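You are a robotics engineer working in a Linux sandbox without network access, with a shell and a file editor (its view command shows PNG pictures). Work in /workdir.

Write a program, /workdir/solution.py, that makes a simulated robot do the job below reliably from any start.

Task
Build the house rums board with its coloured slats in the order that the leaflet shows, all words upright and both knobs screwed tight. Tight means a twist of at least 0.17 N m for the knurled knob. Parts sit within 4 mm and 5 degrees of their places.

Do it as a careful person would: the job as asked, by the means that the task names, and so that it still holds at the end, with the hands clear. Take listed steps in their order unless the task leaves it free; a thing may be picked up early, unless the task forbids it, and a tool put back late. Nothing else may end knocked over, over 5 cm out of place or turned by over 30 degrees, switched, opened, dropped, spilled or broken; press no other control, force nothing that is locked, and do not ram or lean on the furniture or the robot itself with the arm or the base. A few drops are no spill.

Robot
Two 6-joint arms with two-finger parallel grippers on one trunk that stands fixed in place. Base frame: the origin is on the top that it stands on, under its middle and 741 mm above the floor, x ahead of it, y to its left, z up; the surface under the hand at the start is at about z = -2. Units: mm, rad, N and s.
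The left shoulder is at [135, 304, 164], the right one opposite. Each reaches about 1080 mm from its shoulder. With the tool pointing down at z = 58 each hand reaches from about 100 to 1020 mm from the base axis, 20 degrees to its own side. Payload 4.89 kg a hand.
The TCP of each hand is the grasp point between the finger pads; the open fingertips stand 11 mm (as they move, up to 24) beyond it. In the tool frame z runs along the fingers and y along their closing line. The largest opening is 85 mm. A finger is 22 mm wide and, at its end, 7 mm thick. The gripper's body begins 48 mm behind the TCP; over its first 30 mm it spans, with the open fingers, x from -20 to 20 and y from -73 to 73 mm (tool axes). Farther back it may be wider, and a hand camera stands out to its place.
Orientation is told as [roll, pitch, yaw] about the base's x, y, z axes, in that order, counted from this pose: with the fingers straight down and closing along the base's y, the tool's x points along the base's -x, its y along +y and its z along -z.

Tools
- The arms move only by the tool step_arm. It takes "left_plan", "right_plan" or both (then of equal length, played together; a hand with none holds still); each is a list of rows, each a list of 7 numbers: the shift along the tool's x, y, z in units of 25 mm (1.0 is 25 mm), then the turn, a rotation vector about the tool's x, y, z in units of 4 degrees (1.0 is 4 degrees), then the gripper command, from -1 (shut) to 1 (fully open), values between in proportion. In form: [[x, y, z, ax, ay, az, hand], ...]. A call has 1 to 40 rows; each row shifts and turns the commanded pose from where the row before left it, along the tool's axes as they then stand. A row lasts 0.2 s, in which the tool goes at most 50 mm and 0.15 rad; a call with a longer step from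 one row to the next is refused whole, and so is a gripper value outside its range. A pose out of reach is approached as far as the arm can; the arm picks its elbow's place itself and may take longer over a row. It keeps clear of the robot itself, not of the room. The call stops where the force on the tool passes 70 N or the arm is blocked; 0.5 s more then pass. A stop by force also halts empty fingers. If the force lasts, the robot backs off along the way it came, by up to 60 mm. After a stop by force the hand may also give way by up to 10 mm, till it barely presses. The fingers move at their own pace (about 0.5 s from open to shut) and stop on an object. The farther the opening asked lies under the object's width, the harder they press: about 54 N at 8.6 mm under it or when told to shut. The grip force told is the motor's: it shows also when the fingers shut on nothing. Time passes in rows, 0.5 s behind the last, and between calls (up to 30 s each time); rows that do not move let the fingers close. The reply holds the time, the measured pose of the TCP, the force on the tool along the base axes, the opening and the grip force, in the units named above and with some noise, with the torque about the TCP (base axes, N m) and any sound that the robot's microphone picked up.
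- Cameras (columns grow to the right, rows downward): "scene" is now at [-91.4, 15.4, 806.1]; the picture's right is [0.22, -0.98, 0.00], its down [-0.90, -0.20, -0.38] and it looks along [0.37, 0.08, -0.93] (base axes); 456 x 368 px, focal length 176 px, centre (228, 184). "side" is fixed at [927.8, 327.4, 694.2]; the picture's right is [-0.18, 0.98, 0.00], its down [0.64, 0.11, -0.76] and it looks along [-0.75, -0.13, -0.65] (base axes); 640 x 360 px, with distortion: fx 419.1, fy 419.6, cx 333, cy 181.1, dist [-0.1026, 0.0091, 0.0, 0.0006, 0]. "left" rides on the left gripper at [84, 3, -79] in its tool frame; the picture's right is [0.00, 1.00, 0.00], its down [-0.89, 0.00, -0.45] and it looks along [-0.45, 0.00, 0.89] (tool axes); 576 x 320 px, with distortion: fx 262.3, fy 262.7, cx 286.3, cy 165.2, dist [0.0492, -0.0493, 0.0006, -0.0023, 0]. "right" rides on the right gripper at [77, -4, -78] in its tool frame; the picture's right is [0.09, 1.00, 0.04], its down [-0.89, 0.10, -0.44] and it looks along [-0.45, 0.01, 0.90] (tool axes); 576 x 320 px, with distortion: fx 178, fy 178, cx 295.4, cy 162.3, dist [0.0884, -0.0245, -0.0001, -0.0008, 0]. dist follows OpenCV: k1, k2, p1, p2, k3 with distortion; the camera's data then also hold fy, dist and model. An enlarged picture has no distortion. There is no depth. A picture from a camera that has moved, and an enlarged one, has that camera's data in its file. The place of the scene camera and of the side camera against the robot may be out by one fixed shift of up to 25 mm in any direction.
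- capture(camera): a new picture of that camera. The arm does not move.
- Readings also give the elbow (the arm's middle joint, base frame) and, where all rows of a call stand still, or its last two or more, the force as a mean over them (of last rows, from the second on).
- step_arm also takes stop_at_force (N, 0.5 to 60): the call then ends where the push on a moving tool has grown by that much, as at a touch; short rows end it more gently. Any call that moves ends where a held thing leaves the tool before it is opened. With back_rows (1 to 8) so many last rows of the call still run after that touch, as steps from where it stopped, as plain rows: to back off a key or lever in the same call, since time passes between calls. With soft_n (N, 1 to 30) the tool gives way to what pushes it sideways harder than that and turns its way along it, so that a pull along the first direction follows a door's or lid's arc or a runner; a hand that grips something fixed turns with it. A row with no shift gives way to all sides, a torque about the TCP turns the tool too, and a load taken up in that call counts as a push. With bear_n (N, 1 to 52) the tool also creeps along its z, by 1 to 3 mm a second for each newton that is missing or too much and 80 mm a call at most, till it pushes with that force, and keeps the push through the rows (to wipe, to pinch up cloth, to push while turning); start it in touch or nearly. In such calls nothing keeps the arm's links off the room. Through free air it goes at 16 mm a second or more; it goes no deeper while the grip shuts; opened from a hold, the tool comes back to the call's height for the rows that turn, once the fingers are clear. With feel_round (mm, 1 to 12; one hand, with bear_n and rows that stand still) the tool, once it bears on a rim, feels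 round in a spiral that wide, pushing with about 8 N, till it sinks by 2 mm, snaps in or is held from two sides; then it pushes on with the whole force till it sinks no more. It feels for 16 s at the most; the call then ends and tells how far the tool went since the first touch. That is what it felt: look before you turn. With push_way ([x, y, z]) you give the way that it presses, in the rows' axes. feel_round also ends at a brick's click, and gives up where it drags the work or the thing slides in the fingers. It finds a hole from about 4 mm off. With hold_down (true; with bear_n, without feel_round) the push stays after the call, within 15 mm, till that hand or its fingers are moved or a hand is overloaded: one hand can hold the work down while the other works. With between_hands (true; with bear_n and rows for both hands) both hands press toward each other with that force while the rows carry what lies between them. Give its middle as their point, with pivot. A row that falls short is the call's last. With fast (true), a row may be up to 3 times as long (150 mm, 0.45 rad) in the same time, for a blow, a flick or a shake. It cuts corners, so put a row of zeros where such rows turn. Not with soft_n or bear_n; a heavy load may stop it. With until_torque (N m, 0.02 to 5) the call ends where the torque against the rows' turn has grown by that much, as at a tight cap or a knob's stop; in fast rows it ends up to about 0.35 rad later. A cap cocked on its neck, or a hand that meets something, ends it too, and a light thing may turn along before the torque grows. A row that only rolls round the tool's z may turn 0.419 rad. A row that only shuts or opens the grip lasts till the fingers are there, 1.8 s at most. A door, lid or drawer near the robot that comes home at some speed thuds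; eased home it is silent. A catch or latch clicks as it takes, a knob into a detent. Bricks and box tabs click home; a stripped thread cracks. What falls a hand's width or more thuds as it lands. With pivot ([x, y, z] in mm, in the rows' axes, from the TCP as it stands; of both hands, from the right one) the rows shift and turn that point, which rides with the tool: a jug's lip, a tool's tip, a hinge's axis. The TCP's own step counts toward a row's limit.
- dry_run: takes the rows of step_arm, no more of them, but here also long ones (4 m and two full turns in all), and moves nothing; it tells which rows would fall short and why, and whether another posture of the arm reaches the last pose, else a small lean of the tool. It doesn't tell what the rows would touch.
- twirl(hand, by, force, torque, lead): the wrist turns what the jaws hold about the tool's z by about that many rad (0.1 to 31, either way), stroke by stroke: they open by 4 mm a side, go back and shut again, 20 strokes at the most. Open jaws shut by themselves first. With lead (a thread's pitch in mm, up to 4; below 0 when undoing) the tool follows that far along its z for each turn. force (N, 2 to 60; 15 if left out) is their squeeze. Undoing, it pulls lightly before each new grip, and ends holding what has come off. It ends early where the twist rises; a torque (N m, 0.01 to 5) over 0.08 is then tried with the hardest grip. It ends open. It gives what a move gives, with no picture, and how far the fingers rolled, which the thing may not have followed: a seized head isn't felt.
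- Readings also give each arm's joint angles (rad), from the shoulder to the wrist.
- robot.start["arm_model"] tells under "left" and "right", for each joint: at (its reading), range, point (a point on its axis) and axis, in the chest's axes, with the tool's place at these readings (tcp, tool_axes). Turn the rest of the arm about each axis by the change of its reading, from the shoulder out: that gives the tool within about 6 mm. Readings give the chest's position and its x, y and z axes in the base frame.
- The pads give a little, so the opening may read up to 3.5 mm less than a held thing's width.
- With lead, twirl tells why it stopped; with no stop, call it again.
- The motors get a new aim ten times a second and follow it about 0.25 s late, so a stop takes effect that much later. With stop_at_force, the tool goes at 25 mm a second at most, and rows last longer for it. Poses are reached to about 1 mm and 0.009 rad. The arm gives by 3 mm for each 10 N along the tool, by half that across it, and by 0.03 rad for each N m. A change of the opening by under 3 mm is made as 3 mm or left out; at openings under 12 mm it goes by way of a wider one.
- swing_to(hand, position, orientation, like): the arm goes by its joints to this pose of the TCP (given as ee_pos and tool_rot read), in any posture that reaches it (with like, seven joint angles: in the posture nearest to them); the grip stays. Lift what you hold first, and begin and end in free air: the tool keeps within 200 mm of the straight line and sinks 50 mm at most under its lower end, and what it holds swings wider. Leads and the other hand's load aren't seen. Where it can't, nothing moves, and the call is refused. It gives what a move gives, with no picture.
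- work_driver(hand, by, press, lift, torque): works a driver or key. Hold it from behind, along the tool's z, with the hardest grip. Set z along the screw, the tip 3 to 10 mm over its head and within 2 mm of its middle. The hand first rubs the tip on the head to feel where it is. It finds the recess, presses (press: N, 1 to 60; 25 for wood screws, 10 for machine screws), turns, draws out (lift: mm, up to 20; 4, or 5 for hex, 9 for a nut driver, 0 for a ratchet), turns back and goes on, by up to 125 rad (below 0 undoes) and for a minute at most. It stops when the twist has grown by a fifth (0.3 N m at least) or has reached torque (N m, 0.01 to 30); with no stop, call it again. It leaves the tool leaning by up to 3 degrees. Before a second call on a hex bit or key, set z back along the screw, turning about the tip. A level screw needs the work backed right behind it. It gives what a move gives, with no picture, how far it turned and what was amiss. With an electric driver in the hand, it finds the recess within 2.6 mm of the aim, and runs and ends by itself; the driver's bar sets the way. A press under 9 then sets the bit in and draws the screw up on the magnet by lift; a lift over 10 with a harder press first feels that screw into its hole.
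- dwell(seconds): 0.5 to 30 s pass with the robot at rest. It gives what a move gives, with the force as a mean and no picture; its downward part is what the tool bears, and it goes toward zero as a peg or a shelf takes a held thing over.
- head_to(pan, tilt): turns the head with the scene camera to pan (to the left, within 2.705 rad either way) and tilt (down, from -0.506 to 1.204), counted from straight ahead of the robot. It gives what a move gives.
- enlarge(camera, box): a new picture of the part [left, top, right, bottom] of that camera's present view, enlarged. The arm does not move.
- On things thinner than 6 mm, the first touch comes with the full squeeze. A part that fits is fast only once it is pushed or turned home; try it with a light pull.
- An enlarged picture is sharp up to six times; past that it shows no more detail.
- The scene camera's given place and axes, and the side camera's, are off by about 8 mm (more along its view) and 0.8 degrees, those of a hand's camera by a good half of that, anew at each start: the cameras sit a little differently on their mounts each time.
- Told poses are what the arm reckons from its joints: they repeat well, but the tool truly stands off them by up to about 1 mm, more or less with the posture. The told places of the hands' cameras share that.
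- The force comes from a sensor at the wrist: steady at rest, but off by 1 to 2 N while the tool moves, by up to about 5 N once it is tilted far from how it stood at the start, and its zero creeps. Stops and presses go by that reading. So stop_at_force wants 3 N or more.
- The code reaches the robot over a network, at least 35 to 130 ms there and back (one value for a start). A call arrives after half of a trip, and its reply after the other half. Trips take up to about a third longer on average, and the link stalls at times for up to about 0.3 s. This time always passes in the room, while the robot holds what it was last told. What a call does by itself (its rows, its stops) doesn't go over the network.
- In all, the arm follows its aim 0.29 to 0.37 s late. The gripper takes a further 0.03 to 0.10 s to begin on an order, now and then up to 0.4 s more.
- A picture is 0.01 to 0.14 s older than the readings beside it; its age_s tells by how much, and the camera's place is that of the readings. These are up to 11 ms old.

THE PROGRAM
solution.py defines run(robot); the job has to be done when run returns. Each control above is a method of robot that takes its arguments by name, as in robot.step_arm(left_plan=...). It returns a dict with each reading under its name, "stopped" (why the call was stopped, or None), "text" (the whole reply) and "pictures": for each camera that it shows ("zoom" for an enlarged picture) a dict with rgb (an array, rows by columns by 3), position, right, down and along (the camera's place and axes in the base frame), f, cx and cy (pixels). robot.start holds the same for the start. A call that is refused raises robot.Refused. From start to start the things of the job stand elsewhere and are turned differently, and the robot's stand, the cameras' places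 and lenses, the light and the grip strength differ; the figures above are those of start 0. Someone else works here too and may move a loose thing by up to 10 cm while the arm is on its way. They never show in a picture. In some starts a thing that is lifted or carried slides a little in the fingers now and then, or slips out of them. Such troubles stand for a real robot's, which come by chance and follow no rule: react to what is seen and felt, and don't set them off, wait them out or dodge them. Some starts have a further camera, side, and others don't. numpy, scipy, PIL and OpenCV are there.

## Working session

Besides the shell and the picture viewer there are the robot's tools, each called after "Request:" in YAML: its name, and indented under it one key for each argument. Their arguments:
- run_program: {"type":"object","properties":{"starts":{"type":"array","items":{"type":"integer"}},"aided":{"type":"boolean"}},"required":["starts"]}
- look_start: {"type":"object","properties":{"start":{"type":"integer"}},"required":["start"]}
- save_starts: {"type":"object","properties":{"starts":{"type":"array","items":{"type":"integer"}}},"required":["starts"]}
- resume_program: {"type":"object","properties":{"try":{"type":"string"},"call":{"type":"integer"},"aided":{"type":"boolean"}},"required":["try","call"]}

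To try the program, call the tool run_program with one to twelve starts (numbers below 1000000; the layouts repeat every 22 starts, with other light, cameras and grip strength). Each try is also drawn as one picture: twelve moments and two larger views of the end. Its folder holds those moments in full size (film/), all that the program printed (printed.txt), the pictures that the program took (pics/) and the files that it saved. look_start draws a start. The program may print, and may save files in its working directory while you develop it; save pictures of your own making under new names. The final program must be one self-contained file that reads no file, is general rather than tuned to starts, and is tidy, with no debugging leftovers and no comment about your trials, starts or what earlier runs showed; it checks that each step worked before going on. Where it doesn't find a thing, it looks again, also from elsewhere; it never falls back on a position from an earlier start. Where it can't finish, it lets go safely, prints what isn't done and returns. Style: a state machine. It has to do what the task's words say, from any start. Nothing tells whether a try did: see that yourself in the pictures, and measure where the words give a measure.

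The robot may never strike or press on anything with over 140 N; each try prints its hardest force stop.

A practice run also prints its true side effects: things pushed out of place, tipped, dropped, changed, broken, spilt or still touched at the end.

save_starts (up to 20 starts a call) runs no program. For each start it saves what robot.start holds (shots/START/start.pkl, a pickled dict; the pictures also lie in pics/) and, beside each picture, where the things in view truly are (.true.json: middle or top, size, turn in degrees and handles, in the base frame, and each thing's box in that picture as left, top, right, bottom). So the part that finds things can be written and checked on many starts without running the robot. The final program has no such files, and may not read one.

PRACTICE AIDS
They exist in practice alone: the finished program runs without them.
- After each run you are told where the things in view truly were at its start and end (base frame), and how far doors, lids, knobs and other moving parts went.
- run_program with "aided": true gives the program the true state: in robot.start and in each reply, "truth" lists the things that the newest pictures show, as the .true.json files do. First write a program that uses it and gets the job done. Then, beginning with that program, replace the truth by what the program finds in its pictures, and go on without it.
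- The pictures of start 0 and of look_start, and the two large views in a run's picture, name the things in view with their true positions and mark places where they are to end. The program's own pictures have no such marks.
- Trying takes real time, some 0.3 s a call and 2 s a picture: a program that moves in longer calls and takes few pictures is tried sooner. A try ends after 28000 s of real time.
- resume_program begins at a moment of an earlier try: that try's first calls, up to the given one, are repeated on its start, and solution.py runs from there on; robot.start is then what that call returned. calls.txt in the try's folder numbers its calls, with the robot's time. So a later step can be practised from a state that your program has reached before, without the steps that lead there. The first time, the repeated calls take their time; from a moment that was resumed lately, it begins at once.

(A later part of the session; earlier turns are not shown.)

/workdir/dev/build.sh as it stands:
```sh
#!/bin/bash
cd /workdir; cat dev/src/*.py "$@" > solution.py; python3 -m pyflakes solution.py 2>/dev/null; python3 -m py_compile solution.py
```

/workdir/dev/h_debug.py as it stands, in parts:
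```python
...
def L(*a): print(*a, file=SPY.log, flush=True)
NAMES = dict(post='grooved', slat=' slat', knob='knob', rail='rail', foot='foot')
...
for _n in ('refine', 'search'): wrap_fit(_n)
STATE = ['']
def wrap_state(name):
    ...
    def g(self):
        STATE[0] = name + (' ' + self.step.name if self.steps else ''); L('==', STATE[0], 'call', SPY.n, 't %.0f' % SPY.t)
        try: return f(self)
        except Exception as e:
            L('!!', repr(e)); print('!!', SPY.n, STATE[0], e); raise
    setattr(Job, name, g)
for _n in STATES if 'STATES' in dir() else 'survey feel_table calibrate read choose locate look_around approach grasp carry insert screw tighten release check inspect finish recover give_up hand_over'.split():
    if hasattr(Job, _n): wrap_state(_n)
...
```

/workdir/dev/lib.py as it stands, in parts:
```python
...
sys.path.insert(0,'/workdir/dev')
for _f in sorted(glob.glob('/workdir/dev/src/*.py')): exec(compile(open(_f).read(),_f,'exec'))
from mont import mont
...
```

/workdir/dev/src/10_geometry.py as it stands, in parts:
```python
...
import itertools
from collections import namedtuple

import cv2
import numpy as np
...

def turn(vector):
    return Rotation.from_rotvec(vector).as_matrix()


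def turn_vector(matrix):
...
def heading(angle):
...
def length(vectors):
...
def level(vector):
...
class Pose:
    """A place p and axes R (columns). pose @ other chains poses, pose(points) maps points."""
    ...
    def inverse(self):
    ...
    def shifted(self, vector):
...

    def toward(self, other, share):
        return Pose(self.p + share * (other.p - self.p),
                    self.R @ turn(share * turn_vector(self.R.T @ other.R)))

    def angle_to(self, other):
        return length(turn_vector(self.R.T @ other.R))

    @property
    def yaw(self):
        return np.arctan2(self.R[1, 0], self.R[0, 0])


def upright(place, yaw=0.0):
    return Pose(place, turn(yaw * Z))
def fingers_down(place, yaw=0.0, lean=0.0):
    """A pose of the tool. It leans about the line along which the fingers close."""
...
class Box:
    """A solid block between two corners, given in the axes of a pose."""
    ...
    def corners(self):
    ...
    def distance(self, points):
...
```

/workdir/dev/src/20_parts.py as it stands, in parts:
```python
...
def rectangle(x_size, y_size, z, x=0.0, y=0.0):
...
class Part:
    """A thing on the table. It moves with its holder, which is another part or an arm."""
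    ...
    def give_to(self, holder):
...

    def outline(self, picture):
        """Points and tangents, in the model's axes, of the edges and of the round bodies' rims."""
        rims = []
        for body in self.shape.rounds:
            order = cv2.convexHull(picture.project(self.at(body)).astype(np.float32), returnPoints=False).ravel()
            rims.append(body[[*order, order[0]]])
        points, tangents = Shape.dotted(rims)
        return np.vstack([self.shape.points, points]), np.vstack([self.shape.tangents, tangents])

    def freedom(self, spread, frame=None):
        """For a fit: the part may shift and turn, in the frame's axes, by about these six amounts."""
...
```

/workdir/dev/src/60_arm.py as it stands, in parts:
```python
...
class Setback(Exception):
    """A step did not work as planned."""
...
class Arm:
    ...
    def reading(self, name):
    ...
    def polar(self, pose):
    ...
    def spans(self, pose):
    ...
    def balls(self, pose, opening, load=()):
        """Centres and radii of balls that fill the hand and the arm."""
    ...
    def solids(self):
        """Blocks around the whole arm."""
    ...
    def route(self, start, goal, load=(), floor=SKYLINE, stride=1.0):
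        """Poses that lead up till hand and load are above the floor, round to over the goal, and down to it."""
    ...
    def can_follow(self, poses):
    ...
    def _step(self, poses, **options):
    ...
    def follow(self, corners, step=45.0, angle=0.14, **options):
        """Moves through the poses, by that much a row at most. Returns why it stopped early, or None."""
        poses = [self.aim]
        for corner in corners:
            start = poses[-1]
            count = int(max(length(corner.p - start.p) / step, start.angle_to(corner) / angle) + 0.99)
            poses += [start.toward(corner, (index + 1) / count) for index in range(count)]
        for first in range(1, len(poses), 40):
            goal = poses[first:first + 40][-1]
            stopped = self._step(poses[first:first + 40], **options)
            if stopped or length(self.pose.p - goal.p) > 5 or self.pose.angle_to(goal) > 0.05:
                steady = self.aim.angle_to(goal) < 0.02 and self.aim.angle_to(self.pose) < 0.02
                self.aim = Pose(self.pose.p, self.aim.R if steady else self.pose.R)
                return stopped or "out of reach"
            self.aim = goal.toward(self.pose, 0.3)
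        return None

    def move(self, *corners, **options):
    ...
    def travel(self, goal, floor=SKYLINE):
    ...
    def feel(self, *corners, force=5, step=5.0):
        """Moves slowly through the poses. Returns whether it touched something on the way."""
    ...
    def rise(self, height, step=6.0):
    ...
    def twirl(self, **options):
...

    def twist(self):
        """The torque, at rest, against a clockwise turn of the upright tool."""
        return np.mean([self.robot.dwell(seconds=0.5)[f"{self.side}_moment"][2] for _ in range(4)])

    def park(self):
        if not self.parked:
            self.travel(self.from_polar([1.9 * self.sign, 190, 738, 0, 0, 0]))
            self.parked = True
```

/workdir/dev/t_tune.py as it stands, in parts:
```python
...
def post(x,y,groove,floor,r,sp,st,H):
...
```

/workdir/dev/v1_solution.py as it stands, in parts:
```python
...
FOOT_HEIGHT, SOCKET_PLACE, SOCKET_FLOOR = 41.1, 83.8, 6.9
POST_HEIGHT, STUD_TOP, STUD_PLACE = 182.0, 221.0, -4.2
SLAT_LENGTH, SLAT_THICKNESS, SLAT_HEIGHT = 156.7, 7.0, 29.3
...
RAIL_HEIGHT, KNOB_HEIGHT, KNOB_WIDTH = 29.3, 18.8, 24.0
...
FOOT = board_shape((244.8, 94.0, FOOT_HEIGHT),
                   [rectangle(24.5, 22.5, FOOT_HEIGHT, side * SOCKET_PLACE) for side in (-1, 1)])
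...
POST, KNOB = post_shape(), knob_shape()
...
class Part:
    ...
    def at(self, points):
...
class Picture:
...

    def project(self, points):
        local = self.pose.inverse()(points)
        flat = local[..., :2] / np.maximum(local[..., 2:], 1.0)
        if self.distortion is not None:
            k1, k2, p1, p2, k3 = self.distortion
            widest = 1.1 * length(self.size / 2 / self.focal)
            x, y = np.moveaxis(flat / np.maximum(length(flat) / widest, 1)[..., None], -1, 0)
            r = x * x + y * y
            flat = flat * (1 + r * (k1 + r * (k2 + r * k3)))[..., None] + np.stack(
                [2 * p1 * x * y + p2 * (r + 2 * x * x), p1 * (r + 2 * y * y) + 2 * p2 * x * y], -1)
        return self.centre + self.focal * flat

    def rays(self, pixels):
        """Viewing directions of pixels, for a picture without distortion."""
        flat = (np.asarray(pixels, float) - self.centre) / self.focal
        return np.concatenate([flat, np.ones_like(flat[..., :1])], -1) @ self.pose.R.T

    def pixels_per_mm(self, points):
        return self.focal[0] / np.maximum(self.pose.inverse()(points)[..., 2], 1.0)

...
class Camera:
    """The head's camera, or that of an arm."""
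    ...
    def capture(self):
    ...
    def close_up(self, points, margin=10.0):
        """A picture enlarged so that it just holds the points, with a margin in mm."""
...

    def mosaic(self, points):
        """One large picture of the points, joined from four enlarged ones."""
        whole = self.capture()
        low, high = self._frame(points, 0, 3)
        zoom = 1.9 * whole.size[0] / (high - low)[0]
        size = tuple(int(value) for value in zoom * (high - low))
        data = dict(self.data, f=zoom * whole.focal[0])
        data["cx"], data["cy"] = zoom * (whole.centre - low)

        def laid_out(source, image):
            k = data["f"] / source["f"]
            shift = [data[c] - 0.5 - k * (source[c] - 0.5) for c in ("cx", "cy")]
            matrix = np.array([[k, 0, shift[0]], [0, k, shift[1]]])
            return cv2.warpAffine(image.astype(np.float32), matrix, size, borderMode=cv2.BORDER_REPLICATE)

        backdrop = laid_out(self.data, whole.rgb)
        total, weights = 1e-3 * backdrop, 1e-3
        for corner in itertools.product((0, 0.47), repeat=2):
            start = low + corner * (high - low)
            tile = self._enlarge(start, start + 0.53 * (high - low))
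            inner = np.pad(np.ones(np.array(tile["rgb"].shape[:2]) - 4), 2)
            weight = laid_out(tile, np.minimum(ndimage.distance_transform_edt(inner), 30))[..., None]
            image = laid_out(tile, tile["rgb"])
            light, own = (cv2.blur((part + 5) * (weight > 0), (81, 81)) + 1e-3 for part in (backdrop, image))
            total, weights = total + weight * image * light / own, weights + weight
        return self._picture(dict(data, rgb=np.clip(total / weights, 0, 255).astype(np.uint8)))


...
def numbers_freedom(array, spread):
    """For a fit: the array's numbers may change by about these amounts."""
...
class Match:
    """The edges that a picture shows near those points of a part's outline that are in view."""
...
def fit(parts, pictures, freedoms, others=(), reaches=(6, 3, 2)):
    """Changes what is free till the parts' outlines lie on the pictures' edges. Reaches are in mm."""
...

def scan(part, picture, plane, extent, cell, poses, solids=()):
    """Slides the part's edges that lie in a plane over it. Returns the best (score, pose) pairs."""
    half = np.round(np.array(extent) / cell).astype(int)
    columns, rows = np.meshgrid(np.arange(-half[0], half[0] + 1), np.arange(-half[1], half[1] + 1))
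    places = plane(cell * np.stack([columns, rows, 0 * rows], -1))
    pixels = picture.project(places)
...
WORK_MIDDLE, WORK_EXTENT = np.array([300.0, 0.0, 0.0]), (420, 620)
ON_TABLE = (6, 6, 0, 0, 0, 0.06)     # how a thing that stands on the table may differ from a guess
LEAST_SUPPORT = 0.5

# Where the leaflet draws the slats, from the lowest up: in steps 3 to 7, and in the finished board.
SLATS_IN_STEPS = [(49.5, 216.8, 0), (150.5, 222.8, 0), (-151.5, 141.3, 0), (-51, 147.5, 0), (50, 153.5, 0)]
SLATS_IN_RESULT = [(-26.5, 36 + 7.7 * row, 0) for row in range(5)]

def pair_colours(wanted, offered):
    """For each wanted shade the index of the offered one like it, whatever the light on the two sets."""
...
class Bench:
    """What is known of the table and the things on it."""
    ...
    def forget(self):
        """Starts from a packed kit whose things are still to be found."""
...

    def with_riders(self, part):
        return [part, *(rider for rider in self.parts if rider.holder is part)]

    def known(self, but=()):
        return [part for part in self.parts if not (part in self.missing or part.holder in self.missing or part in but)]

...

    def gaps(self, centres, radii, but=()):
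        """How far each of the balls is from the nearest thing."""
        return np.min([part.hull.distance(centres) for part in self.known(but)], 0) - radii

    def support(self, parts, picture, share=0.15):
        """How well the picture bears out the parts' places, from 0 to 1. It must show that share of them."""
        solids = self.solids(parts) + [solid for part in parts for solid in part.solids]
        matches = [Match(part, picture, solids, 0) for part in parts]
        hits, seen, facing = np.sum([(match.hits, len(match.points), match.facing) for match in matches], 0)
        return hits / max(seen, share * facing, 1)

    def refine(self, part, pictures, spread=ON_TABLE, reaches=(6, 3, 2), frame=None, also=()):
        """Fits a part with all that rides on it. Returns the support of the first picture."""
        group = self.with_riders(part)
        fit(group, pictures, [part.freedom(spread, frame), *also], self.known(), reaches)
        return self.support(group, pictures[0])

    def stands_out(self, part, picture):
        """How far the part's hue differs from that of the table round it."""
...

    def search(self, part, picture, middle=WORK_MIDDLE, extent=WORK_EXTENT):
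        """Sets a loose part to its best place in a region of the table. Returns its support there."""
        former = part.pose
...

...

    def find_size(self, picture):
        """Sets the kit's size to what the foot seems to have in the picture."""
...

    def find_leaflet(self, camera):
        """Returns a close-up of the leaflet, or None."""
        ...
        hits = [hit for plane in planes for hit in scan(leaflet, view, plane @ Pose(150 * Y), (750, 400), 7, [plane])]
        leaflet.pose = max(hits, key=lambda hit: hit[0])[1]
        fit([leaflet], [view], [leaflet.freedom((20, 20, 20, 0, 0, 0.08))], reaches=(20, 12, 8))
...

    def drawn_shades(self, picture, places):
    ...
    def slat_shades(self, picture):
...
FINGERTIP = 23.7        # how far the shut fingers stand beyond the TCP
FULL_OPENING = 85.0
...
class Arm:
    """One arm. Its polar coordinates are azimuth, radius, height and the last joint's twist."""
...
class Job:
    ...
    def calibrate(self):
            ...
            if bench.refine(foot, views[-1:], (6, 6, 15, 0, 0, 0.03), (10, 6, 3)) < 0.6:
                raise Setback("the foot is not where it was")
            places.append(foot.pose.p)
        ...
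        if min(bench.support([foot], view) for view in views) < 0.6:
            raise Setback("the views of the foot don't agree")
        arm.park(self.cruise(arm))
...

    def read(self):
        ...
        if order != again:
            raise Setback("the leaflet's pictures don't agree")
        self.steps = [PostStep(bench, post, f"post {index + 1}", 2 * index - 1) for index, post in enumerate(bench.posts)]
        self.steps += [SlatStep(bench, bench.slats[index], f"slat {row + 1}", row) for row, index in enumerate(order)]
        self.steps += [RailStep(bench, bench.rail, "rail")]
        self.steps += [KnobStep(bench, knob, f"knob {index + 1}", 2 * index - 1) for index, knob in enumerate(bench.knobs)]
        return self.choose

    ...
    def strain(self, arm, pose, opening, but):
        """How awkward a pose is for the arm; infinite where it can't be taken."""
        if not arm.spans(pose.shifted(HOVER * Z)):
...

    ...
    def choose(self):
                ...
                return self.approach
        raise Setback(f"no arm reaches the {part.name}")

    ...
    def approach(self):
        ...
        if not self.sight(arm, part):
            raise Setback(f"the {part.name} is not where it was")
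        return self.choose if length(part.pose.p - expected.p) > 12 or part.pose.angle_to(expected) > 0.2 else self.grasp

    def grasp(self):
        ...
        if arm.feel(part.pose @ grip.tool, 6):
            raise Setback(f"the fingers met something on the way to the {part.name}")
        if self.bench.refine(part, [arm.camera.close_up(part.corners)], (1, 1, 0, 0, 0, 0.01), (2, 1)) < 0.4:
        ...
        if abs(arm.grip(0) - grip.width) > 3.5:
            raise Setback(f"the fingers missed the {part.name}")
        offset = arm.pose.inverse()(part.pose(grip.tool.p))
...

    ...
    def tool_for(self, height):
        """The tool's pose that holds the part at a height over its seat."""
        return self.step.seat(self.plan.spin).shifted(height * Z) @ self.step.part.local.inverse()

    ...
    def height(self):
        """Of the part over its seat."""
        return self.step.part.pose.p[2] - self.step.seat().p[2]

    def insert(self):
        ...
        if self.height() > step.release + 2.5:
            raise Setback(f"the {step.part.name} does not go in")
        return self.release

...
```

```bash
cd /workdir/dev && cat > ed.py <<'E'
def sub(f,a,b):
    f='/workdir/dev/src/'+f+'.py' if '/' not in f else f
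    s=open(f).read(); assert s.count(a)==1,(f,s.count(a),a); open(f,'w').write(s.replace(a,b))
def between(f,a,b,new):
    f='/workdir/dev/src/'+f+'.py' if '/' not in f else f
    s=open(f).read(); i=s.index(a); j=s.index(b,i) if b else len(s); open(f,'w').write(s[:i]+new+s[j:])
E
python3 - <<'E'
from ed import *
sub('20_parts','''    def outline(self, picture):''','''    @property
    def skin(self):
        """Some points all over the part, in its own axes."""
        return self.size * self.shape.points[::5]

    def outline(self, picture):''')
between('60_arm','    def twist(self):','    def park','''    def bear(self, depth, angle=0.0):
        """Leans along the tool on what it holds fast, and turns it clockwise. Returns the torque at rest."""
        self.aim = self.aim @ Pose(depth * Z, turn(angle * Z))
        stopped = self._step([self.aim] * 3)
        if stopped:
            self.aim = self.pose
            raise Setback(f"the {self.side} arm: {stopped}")
        return self.reading("moment")[2]

''')
between('60_arm','        self.aim = self.aim @ Pose(depth','        return self.reading("moment")','''        goal = self.aim @ Pose(depth * Z, turn(angle * Z))
        stopped = self._step([self.aim.toward(goal, 0.5), goal, goal])
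        self.aim = self.pose if stopped else goal
        if stopped:
            raise Setback(f"the {self.side} arm: {stopped}")
''')
sub('50_bench','''LEAST_SUPPORT = 0.5
''','''LEAST_SUPPORT = 0.5
NEARBY = (250, 250)                 # the region in which a thing that was moved is looked for
MAST = [Box(Pose(), (-25, -25, 0), (25, 25, 320)), Box(Pose(), (-50, -50, 0), (50, 50, 15)),
        Box(Pose(300 * Z, turn(-0.25 * Y)), (-25, -35, 0), (25, 35, 550))]
''')
between('50_bench','    def with_riders','    def known','''    def lose(self, part):
        part.give_to(None)
        self.missing.append(part)

    def with_riders(self, part):
        return [part, *(rider for rider in self.parts if rider.holder is part)]

    def landmarks(self, part):
        """What shows where a part is. Of the board these are foot and posts; the rest has too much play."""
        return [own for own in self.with_riders(part) if part is not self.foot or own.shape in (FOOT, POST)]

''')
between('50_bench','    @property\n    def skyline','    def support','''    def gaps(self, centres, radii, but=()):
        """How far each of the balls is from the nearest thing."""
        return np.min([box.distance(centres) for box in MAST + [part.hull for part in self.known(but)]], 0) - radii

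    def free_places(self, part):
        """Poses in which the part could stand on the table, well within both arms' reach."""
        spots = np.array(list(itertools.product(range(160, 500, 20), range(-300, 301, 20), [self.table])))
        spots = spots[length(abs(spots) - (60, 420, 0)) > 290]
        room = np.minimum(self.gaps(spots, 0, [part]), self.gaps(spots + 150 * Z, 30, [part]))
        places = []
        for _ in range(3):
            spot = spots[np.argmax(room)]
            room[length(spots - spot) < 90] = 0
            places += [upright(spot, yaw) for yaw in np.radians(range(0, 360, 45))]
        return places

''')
sub('50_bench','''        group = self.with_riders(part)
        fit(group''','''        group = self.landmarks(part)
        fit(group''')
between('50_bench','    def search(self','    def find_size','''    def search(self, part, picture, middle=WORK_MIDDLE, extent=WORK_EXTENT, guesses=()):
        """Sets a loose part to the best of the guesses and the places in a region. Returns its support there."""
        best = (0, part.pose)
        for part.pose in guesses:
            best = max(best, (self.refine(part, [picture]) + 0.05, part.pose), key=first)
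        others = self.solids(self.with_riders(part))
        yaws = [0] if part.shape is KNOB else np.radians(np.arange(0, 180, 2.5))
        poses = [upright(level(middle) + self.table * Z, best[1].yaw - np.pi / 2 + yaw) for yaw in yaws]
        plane = Pose(poses[0].p + part.size * part.shape.blocks[0, 1, 2] * Z)
        for _, part.pose in scan(part, picture, plane, extent, 1.5 if part.shape is KNOB else 2.5, poses, others):
            self.refine(part, [picture], reaches=(6, 5, 3, 2))
            support = self.support(self.landmarks(part), picture, 0.45)
            free = all(solid.distance(part.middle) > 0 for solid in others)
            if support > best[0] and free and self.stands_out(part, picture) > (0.25 if part.shape is KNOB else 0.08):
                best = (support, part.pose)
        support, part.pose = best
        return support

    def find(self, part, picture, *region, guesses=()):
        former = part.pose
        if self.search(part, picture, *region, guesses=guesses) < LEAST_SUPPORT:
            part.pose = former
            return False
        self.missing = [other for other in self.missing if other is not part]
        return True

    def track(self, part, picture):
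        """Finds a thing where it was, or near there if it has been moved."""
        return self.find(part, picture, part.pose.p, NEARBY, guesses=[part.pose])

''')
sub('50_bench','max(hits, key=lambda hit: hit[0])','max(hits, key=first)')
sub('10_geometry','from collections import namedtuple\n','from collections import namedtuple\nfrom contextlib import suppress\n')
sub('10_geometry','''def turn(vector):''','''def first(items):
    return items[0]


def turn(vector):''')
sub('60_arm','''        for first in range(1, len(poses), 40):
            goal = poses[first:first + 40][-1]
            stopped = self._step(poses[first:first + 40], **options)''','''        for batch in (poses[index:index + 40] for index in range(1, len(poses), 40)):
            goal, stopped = batch[-1], self._step(batch, **options)''')
E
cat > src/70_steps.py <<'E'
# ------------------------------------------------------------------------ the steps of the build

# tool: the TCP's pose in the part's axes. direct: whether the part can be put in with this grip.
Grip = namedtuple("Grip", "tool width cost direct")
# seat: where the part is to go, in the step's frame. final: into the board, not just to a handier place.
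Plan = namedtuple("Plan", "arm grip seat final")

HALF_TURNS = (0, np.pi)
LEANS = np.radians((0, -20, 20, -40, 40))
FINGER_ROOM = 19.0      # by how much the fingers open wider than the part
BETWEEN_POSTS = 82.0    # how far under the posts' shoulders the TCP can go


class Step:
    """One part's way to its seat."""
    spins = HALF_TURNS      # the ways in which the part may be turned on its seat
    release = 0.0           # height over the seat at which the part is let go
    look_height = 6.0       # height over the entry from which the joint is seen well
    play = 2.5              # how far the part may be off and still go in

    def __init__(self, bench, part, name, place, entry):
        self.bench, self.part, self.name = bench, part, name
        self.size = bench.size[0]
        self.place = self.size * np.array(place)
        self.entry = self.size * entry      # height over the seat at which the part meets the board
        self.home = part.pose               # where the part was last taken from
        self.done = False

    @property
    def frame(self):
        return self.bench.foot.pose

    @property
    def seats(self):
        return [upright(self.place, spin) for spin in self.spins]

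    def seated(self, height=3.5):
        """Whether the part is in its place, or at most that far over it."""
        misses = [(self.frame @ seat).inverse() @ self.part.pose for seat in self.seats]
        return any(length(miss.p[:2]) < 4 and abs(miss.p[2]) < height and miss.angle_to(Pose()) < 0.08 for miss in misses)

    def grip(self, place, yaw, lean, direct):
        """A grip at that place of the part, raised where the fingertips would come too near its lowest edge."""
        part = self.part
        tool = fingers_down(place, yaw, lean)
        width = self.size * abs(tool.R[:, 1]) @ (part.shape.high - part.shape.low)
        tips = (part.pose @ tool)(rectangle(22, 0, FINGERTIP))[:, 2].min()
        floor = part.holder.corners[:, 2].max() if part.holder is self.bench.slat_block else part.corners[:, 2].min()
        return Grip(tool.shifted(max(0, floor + 2.5 - tips) * part.pose.R[2]), width, 3 * abs(lean), direct)

    def joint(self):
        """Points around what is to be seen as the part goes in."""
        return self.part.corners

    def fit_joint(self, views, also):
        self.bench.refine(self.bench.foot, views, (1, 1, 0, 0, 0, 0), (3, 2, 1), also=also)


class PostStep(Step):
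    play = 0.9

    def __init__(self, bench, part, name, side):
        super().__init__(bench, part, name, (side * SOCKET_PLACE, 0, SOCKET_FLOOR), FOOT_HEIGHT - SOCKET_FLOOR)
        self.spins = (np.pi if side > 0 else 0,)

    def grips(self):
        place = (self.size * POST_HEIGHT - 4) * Z
        return [self.grip(place, quarter * np.pi / 2, lean, True) for quarter in range(4) for lean in LEANS]

    def joint(self):
        return self.part.at(rectangle(40, 40, -5))


class SlatStep(Step):
    OFFSET = 19.5       # held this far off its middle, the slat lets gripper and camera in between the posts

    def __init__(self, bench, part, name, row):
        height = FOOT_HEIGHT + row * SLAT_HEIGHT
        super().__init__(bench, part, name, (0, 0, height), SOCKET_FLOOR + POST_HEIGHT - height)
        self.release = max(0.0, self.entry - BETWEEN_POSTS - 35.5)

    def grips(self):
        return [self.grip(x * heading(spin) + 35.5 * np.cos(lean) * Z, spin, lean, (x, lean) == (self.OFFSET, 0))
                for spin in HALF_TURNS for x in (-65, -25, self.OFFSET, 65) for lean in LEANS]


class RailStep(Step):
    def __init__(self, bench, part, name):
        super().__init__(bench, part, name, (0, 0, SOCKET_FLOOR + POST_HEIGHT), STUD_TOP - POST_HEIGHT)

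    def grips(self):
        return [self.grip(x * X, spin, lean, x == 0) for spin in HALF_TURNS for x in (0, -45, 45) for lean in LEANS]


class KnobStep(Step):
    spins = np.radians(range(0, 360, 30))
    look_height = 28.0
    play = 1.8

    def __init__(self, bench, part, name, post):
        self.post, self.tight = post, False
        thread = STUD_TOP - POST_HEIGHT - RAIL_HEIGHT
        super().__init__(bench, part, name, -thread * Z, thread)

    @property
    def frame(self):
        return Pose(self.post.at(np.array([STUD_PLACE, 0, STUD_TOP])))

    def seated(self, height=3.5):
        miss = self.part.pose.p - self.frame(self.place)
        return length(miss[:2]) < 4 and abs(miss[2]) < height

    def grips(self):
        return [self.grip(FINGERTIP * np.sin(lean) * heading(spin), spin, lean, lean == 0)._replace(width=self.size * KNOB_WIDTH)
                for spin in self.spins for lean in LEANS]

    def joint(self):
        return np.vstack([self.part.corners, self.frame(rectangle(30, 30, -10))])

    def fit_joint(self, views, also):
        """The rail can hold a post aslant in its socket."""
        super().fit_joint(views[1:], also)
        self.bench.refine(self.post, views, (0, 0, 0, 0.015, 0.015, 0), (5, 3, 1.5, 1), self.post.pose)


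E
cat > src/80_job.py <<'E'
# ------------------------------------------------------------------------------------- the job

HOVER = 75.0            # from this far over its grip a part is looked at
TIGHT = 0.27            # N m; well over the 0.17 that is asked, since the reading is noisy
PATIENCE = 8            # setbacks in a row
IN_HAND = (1.5, 0.3, 2.0, 0.005, 0.02, 0.004)       # how a held part may be off, in the tool's axes
HEAD_DRIFT = (3, 3, 3, 0.002, 0.002, 0)
NUDGES = [(0, 0), (0, 0), (1, 0), (-1, 0), (0, 1), (0, -1), (1, 1), (-1, -1), (1, -1), (-1, 1), (2, 0), (-2, 0)]
WORK_AREA = np.array([(-60, -330, 0), (-60, 330, 0), (150, 600, 0), (150, -500, 0), (650, 600, 0), (550, -400, 230.0)])
LOOKOUTS = np.array([(130, 0, 0), (-40, 180, 0), (-40, -180, 0), (330, 0, 0), (530, 0, 0),
                     (330, 350, 0), (330, -350, 0), (550, 350, 0), (550, -350, 0.0)])


class Job:
    """The state machine. Each state is a method that returns the next one, or raises a Setback."""

    def __init__(self, robot):
        self.robot = robot
        self.arms = [Arm(robot, "right"), Arm(robot, "left")]
        self.head = Camera(robot, "scene")
        self.bench = Bench()
        self.calibrated = []        # cameras
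        self.steps = []
        self.wanted = []            # the slats' shades in the leaflet, from the lowest up
        self.plan = None
        self.tries = 0              # at putting in the part that is held
        self.setbacks = 0

    def run(self):
        state = self.find_foot
        while state:
            try:
                state = state()
            except (Setback, self.robot.Refused) as setback:
                print(f"Setback: {setback}")
                self.setbacks += 1
                state = self.recover if self.setbacks <= PATIENCE else self.finish

    @property
    def step(self):
        return next((step for step in self.steps if not step.done), None)

    # Judging poses and ways.

    def strain(self, arm, pose, opening=FULL_OPENING, but=(), load=()):
        """How awkward a pose is for the arm; infinite where it can't be taken."""
        if not (arm.spans(pose) and arm.spans(pose.shifted(HOVER * Z))):
            return np.inf
        centres, radii = arm.balls(pose, opening, load)
        gaps = self.bench.gaps(centres, radii, but)
        if gaps.min() < 1 or (centres[:, 2] - radii)[radii > 1].min() < self.bench.table + 1:
            return np.inf
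        _, radius, _, _, _, twist = arm.polar(pose)
        return (np.maximum(1 - gaps / 25, 0) ** 2).sum() + ((radius - 480) / 300) ** 2 + (twist / 3) ** 4

    def reaches(self, arm, goal, but=(), load=(), start=None):
        """Whether the way from the start, or from where the arm is, to the goal is open."""
        way = arm.route(start or arm.aim, goal, load, stride=1.5)
        if min(self.bench.gaps(*arm.balls(pose, 0, load), but).min() for pose in way[:-1]) < 0:
            return False
        for other in self.arms:
            if other is not arm:
                other.park()
        return arm.can_follow(arm.route(arm.aim, goal, load, stride=3))

    def look_at(self, target, distance, yaws, lean=0.0):
        """Brings a hand's camera to where it sees the target past the fingers. Returns the camera."""
        offset = Pose((0.29 * distance - 80, 0, 79 - 0.96 * distance))
        poses = [fingers_down(target, yaw, lean) @ offset for yaw in yaws]
        options = [(self.strain(arm, pose) + 2 * arm.parked, arm, pose) for arm in self.arms for pose in poses]
        for cost, arm, pose in sorted(options, key=first):
            if np.isfinite(cost) and not arm.load and self.reaches(arm, pose):
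                arm.opening = FULL_OPENING
                arm.travel(pose)
                return arm.camera
        return None

    def head_view(self, parts):
        view = self.head.close_up(np.vstack([part.corners for part in parts]))
        view.covers = [solid for arm in self.arms if not arm.parked for solid in arm.solids()]
        return view

    # States: calibrating the cameras on the foot.

    def find_foot(self):
        bench = self.bench
        for arm in self.arms:
            arm.park()
        self.robot.head_to(pan=0.0, tilt=1.15)
        view = self.head.mosaic(WORK_AREA)
        bench.forget()
        bench.find_leaflet(self.head)
        bench.find_size(view)
        if not bench.find(bench.foot, view):
            raise Setback("the foot is not to be seen")
        bench.find(bench.post_block, view)
        return self.calibrate_hand

    def calibrate_hand(self):
        """Views of the foot from all sides tell the camera's place but for its height; the fingers tell that."""
        bench, foot = self.bench, self.bench.foot
        arm = self.arms[len(self.calibrated)]
        arm.camera.error[:] = 0
        arm.opening = FULL_OPENING
        middle = level(foot.pose.p) + bench.table * Z
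        azimuth = arm.polar(fingers_down(middle))[0]
        sweep = [fingers_down(middle + 160 * Z, azimuth + twist) for twist in np.linspace(-2.4, 2.4, 17)]
        low = 170 if all(np.isfinite(self.strain(arm, pose)) for pose in sweep) else 230
        views, places, fingers = [], [], []
        for twist, height in ((-2.36, 300), (-2.36, low), (-0.79, low), (0.79, low), (2.36, low), (2.36, low + 130)):
            arm.travel(fingers_down(middle + height * Z, azimuth + twist), 0 if views else SKYLINE)
            view = arm.camera.close_up(foot.corners, 25 if views else 50)
            bench.search(foot, view, foot.pose.p, NEARBY)
            if bench.refine(foot, [view], (6, 6, 15, 0, 0, 0.03), (10, 6, 3)) < 0.6:
                raise Setback("the foot is not where it was")
            lift = (bench.table - foot.pose.p[2]) * Z
            view.shift(lift)
            foot.pose = foot.pose.shifted(lift)
            views.append(view)
            places.append(foot.pose.p)
            if height == low:
                fingers.append(arm.camera.finger_view())
        foot.pose = Pose(np.mean(places[1:5], 0), foot.pose.R)
        for view, place in zip(views[1:5], places[1:5]):
            view.shift((foot.pose.p - place) / 4)
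        bench.refine(foot, views, reaches=(12, 8, 4, 2, 1.5), also=[
            numbers_freedom(bench.size, [0.04]), numbers_freedom(arm.camera.error, (6, 6, 6, 0.01, 0.01, 0.01))])
        if min(bench.support([foot], view) for view in views) < 0.6:
            raise Setback("the views of the foot don't agree")
        lift = -finger_depth(fingers) / (len(self.calibrated) + 1)
        self.calibrated.append(arm.camera)
        for camera in self.calibrated:
            camera.error[:3] += camera.mount.R.T @ (lift * Z)
        bench.table -= lift
        foot.pose = foot.pose.shifted(-lift * Z)
        arm.park()
        return self.calibrate_hand if len(self.calibrated) < 2 else self.calibrate_head

    def calibrate_head(self):
        bench, foot = self.bench, self.bench.foot
        view, true = self.head.close_up(foot.corners, 60), foot.pose
        bench.forget()
        bench.search(foot, view, true.p, NEARBY)
        shift, foot.pose = true.p - foot.pose.p, true
        if length(shift) > 70:
            self.calibrated.pop()
            raise Setback("head and hand see the foot in different places")
        view.shift(shift)
        fit([foot], [view], [numbers_freedom(self.head.error, (10, 10, 20, 0.008, 0.008, 0.01))], reaches=(10, 6, 3))
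        bench.track(foot, view)
        self.calibrated.append(self.head)
        return self.survey

    # States: finding out how things stand.

    def survey(self):
        bench = self.bench
        for arm in self.arms:
            arm.park()
        view = self.head.mosaic(WORK_AREA)
        if bench.leaflet in bench.missing or bench.support([bench.leaflet], view) < LEAST_SUPPORT:
            bench.find_leaflet(self.head)
        for part in bench.known([bench.leaflet]):
            if not part.holder and bench.refine(part, [view]) < 0.65:
                bench.lose(part)
        for part in bench.parts[1:]:
            if part in bench.missing:
                bench.find(part, view, guesses=self.guesses(part))
        return self.choose if self.steps else self.read

    def guesses(self, part):
        """Where a part that is missing may well be."""
        step = self.step
        own = [step.home, *(step.frame @ seat for seat in step.seats[:1])] if step and step.part is part else []
        return [part.pose] if part.pose.p[2] < 5 and not own else own

    def look_around(self):
        """Looks with the hands' cameras for what the head doesn't see."""
        bench = self.bench
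        for spot in LOOKOUTS:
            camera = self.look_at(spot, 420, np.radians(range(0, 360, 45)))
            if camera:
                view = camera.capture()
                for part in bench.parts[1:]:
                    if part in bench.missing:
                        bench.find(part, view, spot, NEARBY, guesses=self.guesses(part))
            if not set(bench.missing) - {bench.leaflet}:
                return self.choose if self.steps else self.read
        raise Setback(f"not to be found: {', '.join(part.name for part in bench.missing)}")

    def read(self):
        """Takes the slats' order from the leaflet and lists the steps."""
        bench = self.bench
        if {bench.slat_block, bench.post_block} & set(bench.missing):
            return self.look_around
        page = bench.find_leaflet(self.head)
        view = self.head.close_up(bench.slat_block.corners, 25)
        if not page or bench.refine(bench.slat_block, [view]) < LEAST_SUPPORT:
            raise Setback("the leaflet or the slats are not to be seen")
        offered = bench.slat_shades(view)
        self.wanted = bench.drawn_shades(page, SLATS_IN_STEPS)
        order = pair_colours(self.wanted, offered)
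        if order != pair_colours(bench.drawn_shades(page, SLATS_IN_RESULT), offered):
            raise Setback("the leaflet's pictures don't agree")
        self.steps = [PostStep(bench, post, f"post {index + 1}", 2 * index - 1) for index, post in enumerate(bench.posts)]
        self.steps += [SlatStep(bench, bench.slats[index], f"slat {row + 1}", row) for row, index in enumerate(order)]
        self.steps += [RailStep(bench, bench.rail, "rail")]
        self.steps += [KnobStep(bench, knob, f"knob {index + 1}", bench.posts[index]) for index, knob in enumerate(bench.knobs)]
        self.setbacks = 0
        return self.choose

    # States: fetching a part.

    def choose(self):
        """Picks arm, grip and seat. A part that no arm can put in from where it is goes to a free place first."""
        step, part = self.step, self.step.part
        if {part, part.holder, self.bench.foot} & set(self.bench.missing):
            return self.look_around
        if part.holder not in self.arms and step.seated() and part.shape is not KNOB:
            return self.check
        self.plan = self.best_plan(True) or self.best_plan(False)
        if not self.plan:
            raise Setback(f"no arm reaches the {part.name}")
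        return self.carry if self.plan.arm.load else self.approach

    def best_plan(self, final):
        bench, step, part = self.bench, self.step, self.step.part
        held = part.holder in self.arms
        grips = [self.plan.grip._replace(tool=part.local.inverse())] if held else step.grips()
        seats = step.seats if final else [step.frame.inverse() @ place for place in bench.free_places(part)]
        aside = [part, *bench.with_riders(bench.foot)] if final else [part]
        options = []
        for arm, grip in itertools.product([part.holder] if held else self.arms, grips):
            pick, load, opening = part.pose @ grip.tool, grip.tool.inverse()(part.skin), grip.width + FINGER_ROOM
            if final and not grip.direct:
                continue
            cost = 0 if held else grip.cost + self.strain(arm, pick, opening, [part])
            for seat in seats if np.isfinite(cost) else ():
                place = step.frame @ seat.shifted(final * step.release * Z) @ grip.tool
                options.append((cost + self.strain(arm, place, opening, aside, load), Plan(arm, grip, seat, final), pick, place, load))
        beyond = []     # picks that have proved to be out of reach
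        for cost, plan, pick, place, load in sorted(options, key=first):
            if np.isinf(cost) or pick in beyond:
                continue
            if not (held or self.reaches(plan.arm, pick, [part])):
                beyond.append(pick)
            elif self.reaches(plan.arm, place, aside, load, pick):
                return plan
        return None

    def sight(self, arm, part):
        """Fits a part that waits to be taken to pictures from the hand. Returns how far its grip has moved."""
        bench = self.bench
        before = part.pose @ self.plan.grip.tool
        if not bench.track(part.holder or part, arm.camera.capture()):
            raise Setback(f"the {(part.holder or part).name} is not where it was")
        view, start, tries = arm.camera.close_up(part.corners, 15), part.pose, []
        for spin in HALF_TURNS if part.shape is POST else (0,):
            part.pose = start @ upright(0 * Z, spin)
            tries.append((bench.refine(part, [view], (2, 2, 0, 0, 0, 0.02), (3, 2, 1)), part.pose))
        support, part.pose = max(tries, key=first)
        after = part.pose @ self.plan.grip.tool
        moved = length(after.p - before.p) + (part.shape is not KNOB) * 50 * after.angle_to(before)
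        if support < 0.45 and moved < 15:
            raise Setback(f"the {part.name} is not where it was")
        return moved

    def approach(self):
        arm, grip, part = self.plan.arm, self.plan.grip, self.step.part
        arm.opening = grip.width + FINGER_ROOM
        arm.travel((part.pose @ grip.tool).shifted(HOVER * Z))
        return self.grasp if self.sight(arm, part) < 15 else self.choose

    def grasp(self):
        arm, grip, step, part = self.plan.arm, self.plan.grip, self.step, self.step.part
        if arm.feel(part.pose @ grip.tool):
            raise Setback(f"the fingers met something on the way to the {part.name}")
        if self.sight(arm, part) > 6:
            raise Setback(f"the {part.name} has moved")
        self.tries = 0
        if part.shape is KNOB and step.seated(step.entry):
            return self.screw
        if abs(arm.grip(0) - grip.width) > 3.5:
            raise Setback(f"the fingers missed the {part.name}")
        # The pads centre and square the part between them; along them it stays as it stood.
        miss = arm.pose.inverse() @ part.pose @ grip.tool
        step.home, arm.load, part.holder = part.pose, part, arm
        part.local = Pose(miss.p * (1, 0, 1), turn(turn_vector(miss.R) * Y)) @ grip.tool.inverse()
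        arm.rise(36)
        return self.carry

    # States: putting it in.

    @property
    def seat(self):
        return self.step.frame @ self.plan.seat

    @property
    def height(self):
        """Of the part over its seat."""
        return self.step.part.pose.p[2] - self.seat.p[2]

    def tool_for(self, height):
        """The tool's pose that holds the part at a height over its seat."""
        return self.seat.shifted(height * Z) @ self.step.part.local.inverse()

    def shift_to(self, height):
        """The same by a mere shift, which the arm makes more exactly."""
        return self.plan.arm.aim.shifted(self.seat.p + height * Z - self.step.part.pose.p)

    def fit_in_hand(self, views):
        """Finds how the part sits in the fingers, in which it may have slid. A touch has told its height."""
        arm, part = self.plan.arm, self.step.part
        spread = np.multiply(IN_HAND, (1, 1, not self.tries, *[part.shape is not KNOB] * 3))
        start, tries = part.pose, []
        for slide in (0,) if self.tries else (0, 5, 10, 15):
            part.pose = start.shifted(-slide * Z)
            self.bench.refine(part, views, spread, (3, 2, 1), arm.pose)
            support = np.mean([self.bench.support([part], view) for view in views])
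            tries.append((support - 0.003 * length(part.pose.p - start.p), part.pose))
        part.pose = max(tries, key=first)[1]

    def carry(self):
        """Takes the part to beside the board, and looks at both from there."""
        bench, arm, step = self.bench, self.plan.arm, self.step
        if not self.plan.final:
            return self.set_down
        clear = bench.table + step.size * (SOCKET_FLOOR + STUD_TOP) + 30 - self.seat.p[2]
        sides = [self.tool_for(clear) @ Pose(side * 55 * Y) for side in (-1, 1)]
        sides.sort(key=lambda pose: length(level(pose.p) - WORK_MIDDLE))
        arm.travel(next((pose for pose in sides if self.reaches(arm, pose, [step.part], arm.load_points)), self.tool_for(clear)))
        before, view = self.seat, arm.camera.capture()
        if not bench.track(bench.foot, view):
            raise Setback("the foot is not where it was")
        if length(self.seat.p - before.p) > 15:
            return self.choose
        views = [view, self.head_view([step.part, *bench.with_riders(bench.foot)])]
        bench.refine(bench.foot, views, also=[numbers_freedom(self.head.error, HEAD_DRIFT)])
        self.tries = 0
        self.fit_in_hand(views)
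        arm.move(self.tool_for(clear))
        return self.align

    def align(self):
        bench, arm, step = self.bench, self.plan.arm, self.step
        if arm.feel(self.shift_to(step.entry + step.look_height)):
            arm.rise(step.look_height)
        views = [arm.camera.close_up(step.joint()), arm.camera.capture(),
                 self.head_view([step.part, *bench.with_riders(bench.foot)])]
        step.fit_joint(views, [numbers_freedom(self.head.error, HEAD_DRIFT)])
        if max(bench.support(bench.landmarks(bench.foot), view) for view in views[1:]) < LEAST_SUPPORT:
            raise Setback("the foot is not where it was")
        self.fit_in_hand(views)
        if self.tool_for(0).angle_to(arm.pose) > 0.015:
            arm.feel(self.tool_for(step.entry + step.look_height))
        return self.insert

    def insert(self):
        """One try. Where the part lands on the rim, the next try looks again and aims a little aside."""
        arm, step = self.plan.arm, self.step
        nudge = step.play * turn(arm.aim.yaw * Z) @ (*NUDGES[self.tries], 0)
        if not arm.feel(self.shift_to(step.entry + 3).shifted(nudge)):
            arm.feel(self.shift_to(step.entry - 8).shifted(nudge), force=4, step=3)
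        if self.height < step.entry - 1.8:
            if step.part.shape is KNOB:
                self.tries = 0
                return self.screw
            arm.feel(arm.aim.shifted(((step.release or -5) - self.height) * Z), force=8)
            if self.height < step.release + 8:
                return self.release
        step.part.pose = step.part.pose.shifted(min(0, step.entry - self.height) * Z)
        arm.rise(step.entry + 4 - self.height)
        self.tries += 1
        if self.tries == len(NUDGES):
            raise Setback(f"the {step.part.name} does not go in")
        return self.align

    def screw(self):
        """Runs the knob down its thread."""
        arm = self.plan.arm
        arm.load = None
        self.step.part.give_to(self.bench.foot)
        self.tries += 1
        if self.tries > 7:
            raise Setback("the knob does not get tight")
        return self.tighten if arm.twirl(by=20, lead=1.0, torque=0.15) else self.screw

    def tighten(self):
        """Turns on bit by bit till the twist is there, leaning on the board so that it doesn't turn along."""
        arm = self.plan.arm
        arm.travel(fingers_down(arm.aim.p, arm.polar(arm.aim)[0] + 1.8), 0)
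        if abs(arm.grip(0) - self.plan.grip.width) > 3.5:
            raise Setback("the knob is not between the fingers")
        twists = [0, arm.bear(7)]
        while np.mean(twists[-2:]) < TIGHT and len(twists) < 30:
            twists.append(arm.bear(0, 0.12))
        arm.bear(-7, -0.02)
        self.step.tight = np.mean(twists[-2:]) >= TIGHT
        return self.release if self.step.tight else self.screw

    def release(self):
        arm, step = self.plan.arm, self.step
        arm.grip(self.plan.grip.width + FINGER_ROOM)
        arm.load = None
        step.part.give_to(self.bench.foot if self.plan.final else None)
        step.part.pose = self.seat
        arm.rise(max(40, step.entry + 10) if self.plan.final else 40, step=15)
        return self.check if self.plan.final else self.choose

    def set_down(self):
        arm = self.plan.arm
        arm.travel(self.tool_for(45))
        self.tries = 0
        self.fit_in_hand([arm.camera.capture(), self.head_view([arm.load])])
        if not arm.feel(self.tool_for(30), self.tool_for(-5), force=4, step=3) or self.height > 6:
            raise Setback(f"the {arm.load.name} does not stand on the table")
        return self.release

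    # States: checking, and ending.

    def board_views(self):
        """The board aslant from the front or the back, and from the head."""
        bench, foot = self.bench, self.bench.foot
        board = [*bench.with_riders(foot), *([self.step.part] if self.step else [])]
        yaws = foot.pose.yaw + np.radians((90, -90))
        camera = self.look_at(foot.at(110 * Z), 340, yaws, -0.45) or self.look_at(foot.at(110 * Z), 340, yaws)
        views = [camera.close_up(np.vstack([part.corners for part in board]))] if camera else []
        views.append(self.head_view(board))
        if not bench.track(foot, views[0]):
            raise Setback("the foot is not where it was")
        bench.refine(foot, views, also=[numbers_freedom(self.head.error, HEAD_DRIFT)])
        return views

    def sits_well(self, step, views):
        part, board = step.part, Pose(step.part.middle, self.bench.foot.pose.R)
        self.bench.refine(part, views, (step.play, 0.6 * step.play, 3, 0.004, 0.01, 0.01), (5, 3, 2), board)
        return step.seated() and max(self.bench.support([part], view) for view in views) > LEAST_SUPPORT

    def check(self):
        step = self.step
        step.part.give_to(self.bench.foot)
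        if not self.sits_well(step, self.board_views()):
            step.part.give_to(None)
            raise Setback(f"{step.name} does not sit in its place")
        step.done, self.setbacks = True, 0
        return self.choose if self.step else self.inspect

    def inspect(self):
        views = self.board_views()
        for step in self.steps:
            step.done = self.sits_well(step, views)
        return self.finish

    def recover(self):
        """Frees the hands, and starts again with a look at how things stand now."""
        for arm in self.arms:
            if arm.load and abs(arm.grip(0) - self.plan.grip.width) > 5:
                self.bench.lose(arm.load)
                arm.load = None
            if not arm.parked:
                if not arm.load and arm.opening == 0:
                    arm.grip(min(arm.width + FINGER_ROOM, FULL_OPENING))
                arm.follow([arm.aim.shifted(40 * Z)], step=6)
        return self.survey if self.head in self.calibrated else self.find_foot

    def finish(self):
        """Puts down what is still held, clears the hands away, and tells what isn't done."""
        for arm in self.arms:
            with suppress(Setback, self.robot.Refused):
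                if arm.load:
                    self.plan = self.best_plan(False)
                    if self.plan:
                        arm.travel(self.tool_for(45))
                    arm.feel(arm.aim.shifted((self.bench.table - 5 - arm.load.corners[:, 2].min()) * Z))
                if arm.opening == 0:
                    arm.grip(min(arm.width + FINGER_ROOM, FULL_OPENING))
                arm.load = None
                arm.park()
        undone = [step.name for step in self.steps if not step.done] if self.steps else ["all of the board"]
        print(f"Not done: {', '.join(undone)}." if undone else "The board is built.")


def run(robot):
    Job(robot).run()
E
python3 - <<'E'
from ed import *
sub('30_camera','''    def project(self, points):''','''    def shift(self, vector):
        """Corrects the camera's place, for all of its pictures."""
        self.error[:3] += self.told.R.T @ vector

    def project(self, points):''')
between('30_camera','    def rays(self','    def pixels_per_mm','')
sub('30_camera','''    def mosaic(self, points):''','''    def finger_view(self):
        """A picture of the open fingers, placed in the tool's axes."""
        view = self.close_up(self.arm.pose(PADS.points))
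        view.told, view.covers = self.arm.pose.inverse() @ view.told, []
        return view

    def mosaic(self, points):''')
sub('40_fit','''def scan(part''','''def finger_depth(views):
    """By how much the camera sees its hand's fingers too far along the tool."""
    pads, tries = Part("pads", PADS, np.ones(1)), []
    for depth in range(-24, 25, 6):
        pads.pose = Pose(depth * Z)
        fit([pads], views, [pads.freedom((0, 0, 5, 0, 0, 0))], reaches=(3, 2, 1))
        tries.append((sum(Match(pads, view, [], 0).hits for view in views), pads.pose.p[2]))
    return max(tries)[1]


def scan(part''')
sub('/workdir/dev/h_debug.py',"'survey feel_table calibrate read","'find_foot calibrate_hand calibrate_head set_down survey read")
sub('/workdir/dev/h_debug.py',"(' ' + self.step.name if self.steps else '')","(' ' + self.step.name if self.step else '')")
sub('/workdir/dev/h_debug.py',"L('!!', repr(e)); print('!!', SPY.n, STATE[0], e); raise","L('!!', repr(e)); print(SPY.n, STATE[0], end=' '); raise")
E
grep -n "ee_pos\|'left_elbow" h_debug.py | head -3; bash build.sh dev/h_debug.py
```

```text
16:                L('   #%d %s %s' % (s.n, name, side[0]), {a: b for a, b in k.items() if 'plan' not in a and a != 'hand'} or '', *([r[side + '_' + x] for x in ('ee_pos', 'tool_rot', 'force', 'moment', 'width')] if side + '_width' in r else []), *extra)
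```

```bash
cd /workdir/dev && python3 - <<'E'
from ed import *
sub('50_bench','np.radians(np.arange(0, 180, 2.5))','np.radians(np.arange(-90, 90, 2.5))')
sub('50_bench','best[1].yaw - np.pi / 2 + yaw','best[1].yaw + yaw')
sub('80_job','lift = -finger_depth(fingers) / (len(self.calibrated) + 1)','lift = finger_depth(fingers) / (len(self.calibrated) + 1)')
sub('80_job','camera.error[:3] += camera.mount.R.T @ (lift * Z)\n        bench.table -= lift\n        foot.pose = foot.pose.shifted(-lift * Z)','camera.error[:3] -= camera.mount.R.T @ (lift * Z)\n        bench.table += lift\n        foot.pose = foot.pose.shifted(lift * Z)')
sub('80_job','arm.camera.finger_view())','arm.camera.finger_view())')
sub('/workdir/dev/h_debug.py',"STATE = ['']","""def lose(self, part, _f=Bench.lose):
    if isinstance(part.holder, Arm):
        SPY.capture(camera='scene'); ts = [t for t in SPY.T if NAMES.get(part.name, part.name) in t['name']]
        msg = 'DROP', part.name, 'from', part.middle.round(), [(t['centre'], t['yaw'], t['tilt']) for t in ts if t['tilt'] > 3 or len(ts) < 3]; L(*msg); print(*msg)
    _f(self, part)
Bench.lose = lose
STATE = ['']""")
E
bash build.sh dev/h_debug.py
```

```text
(no output)
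```

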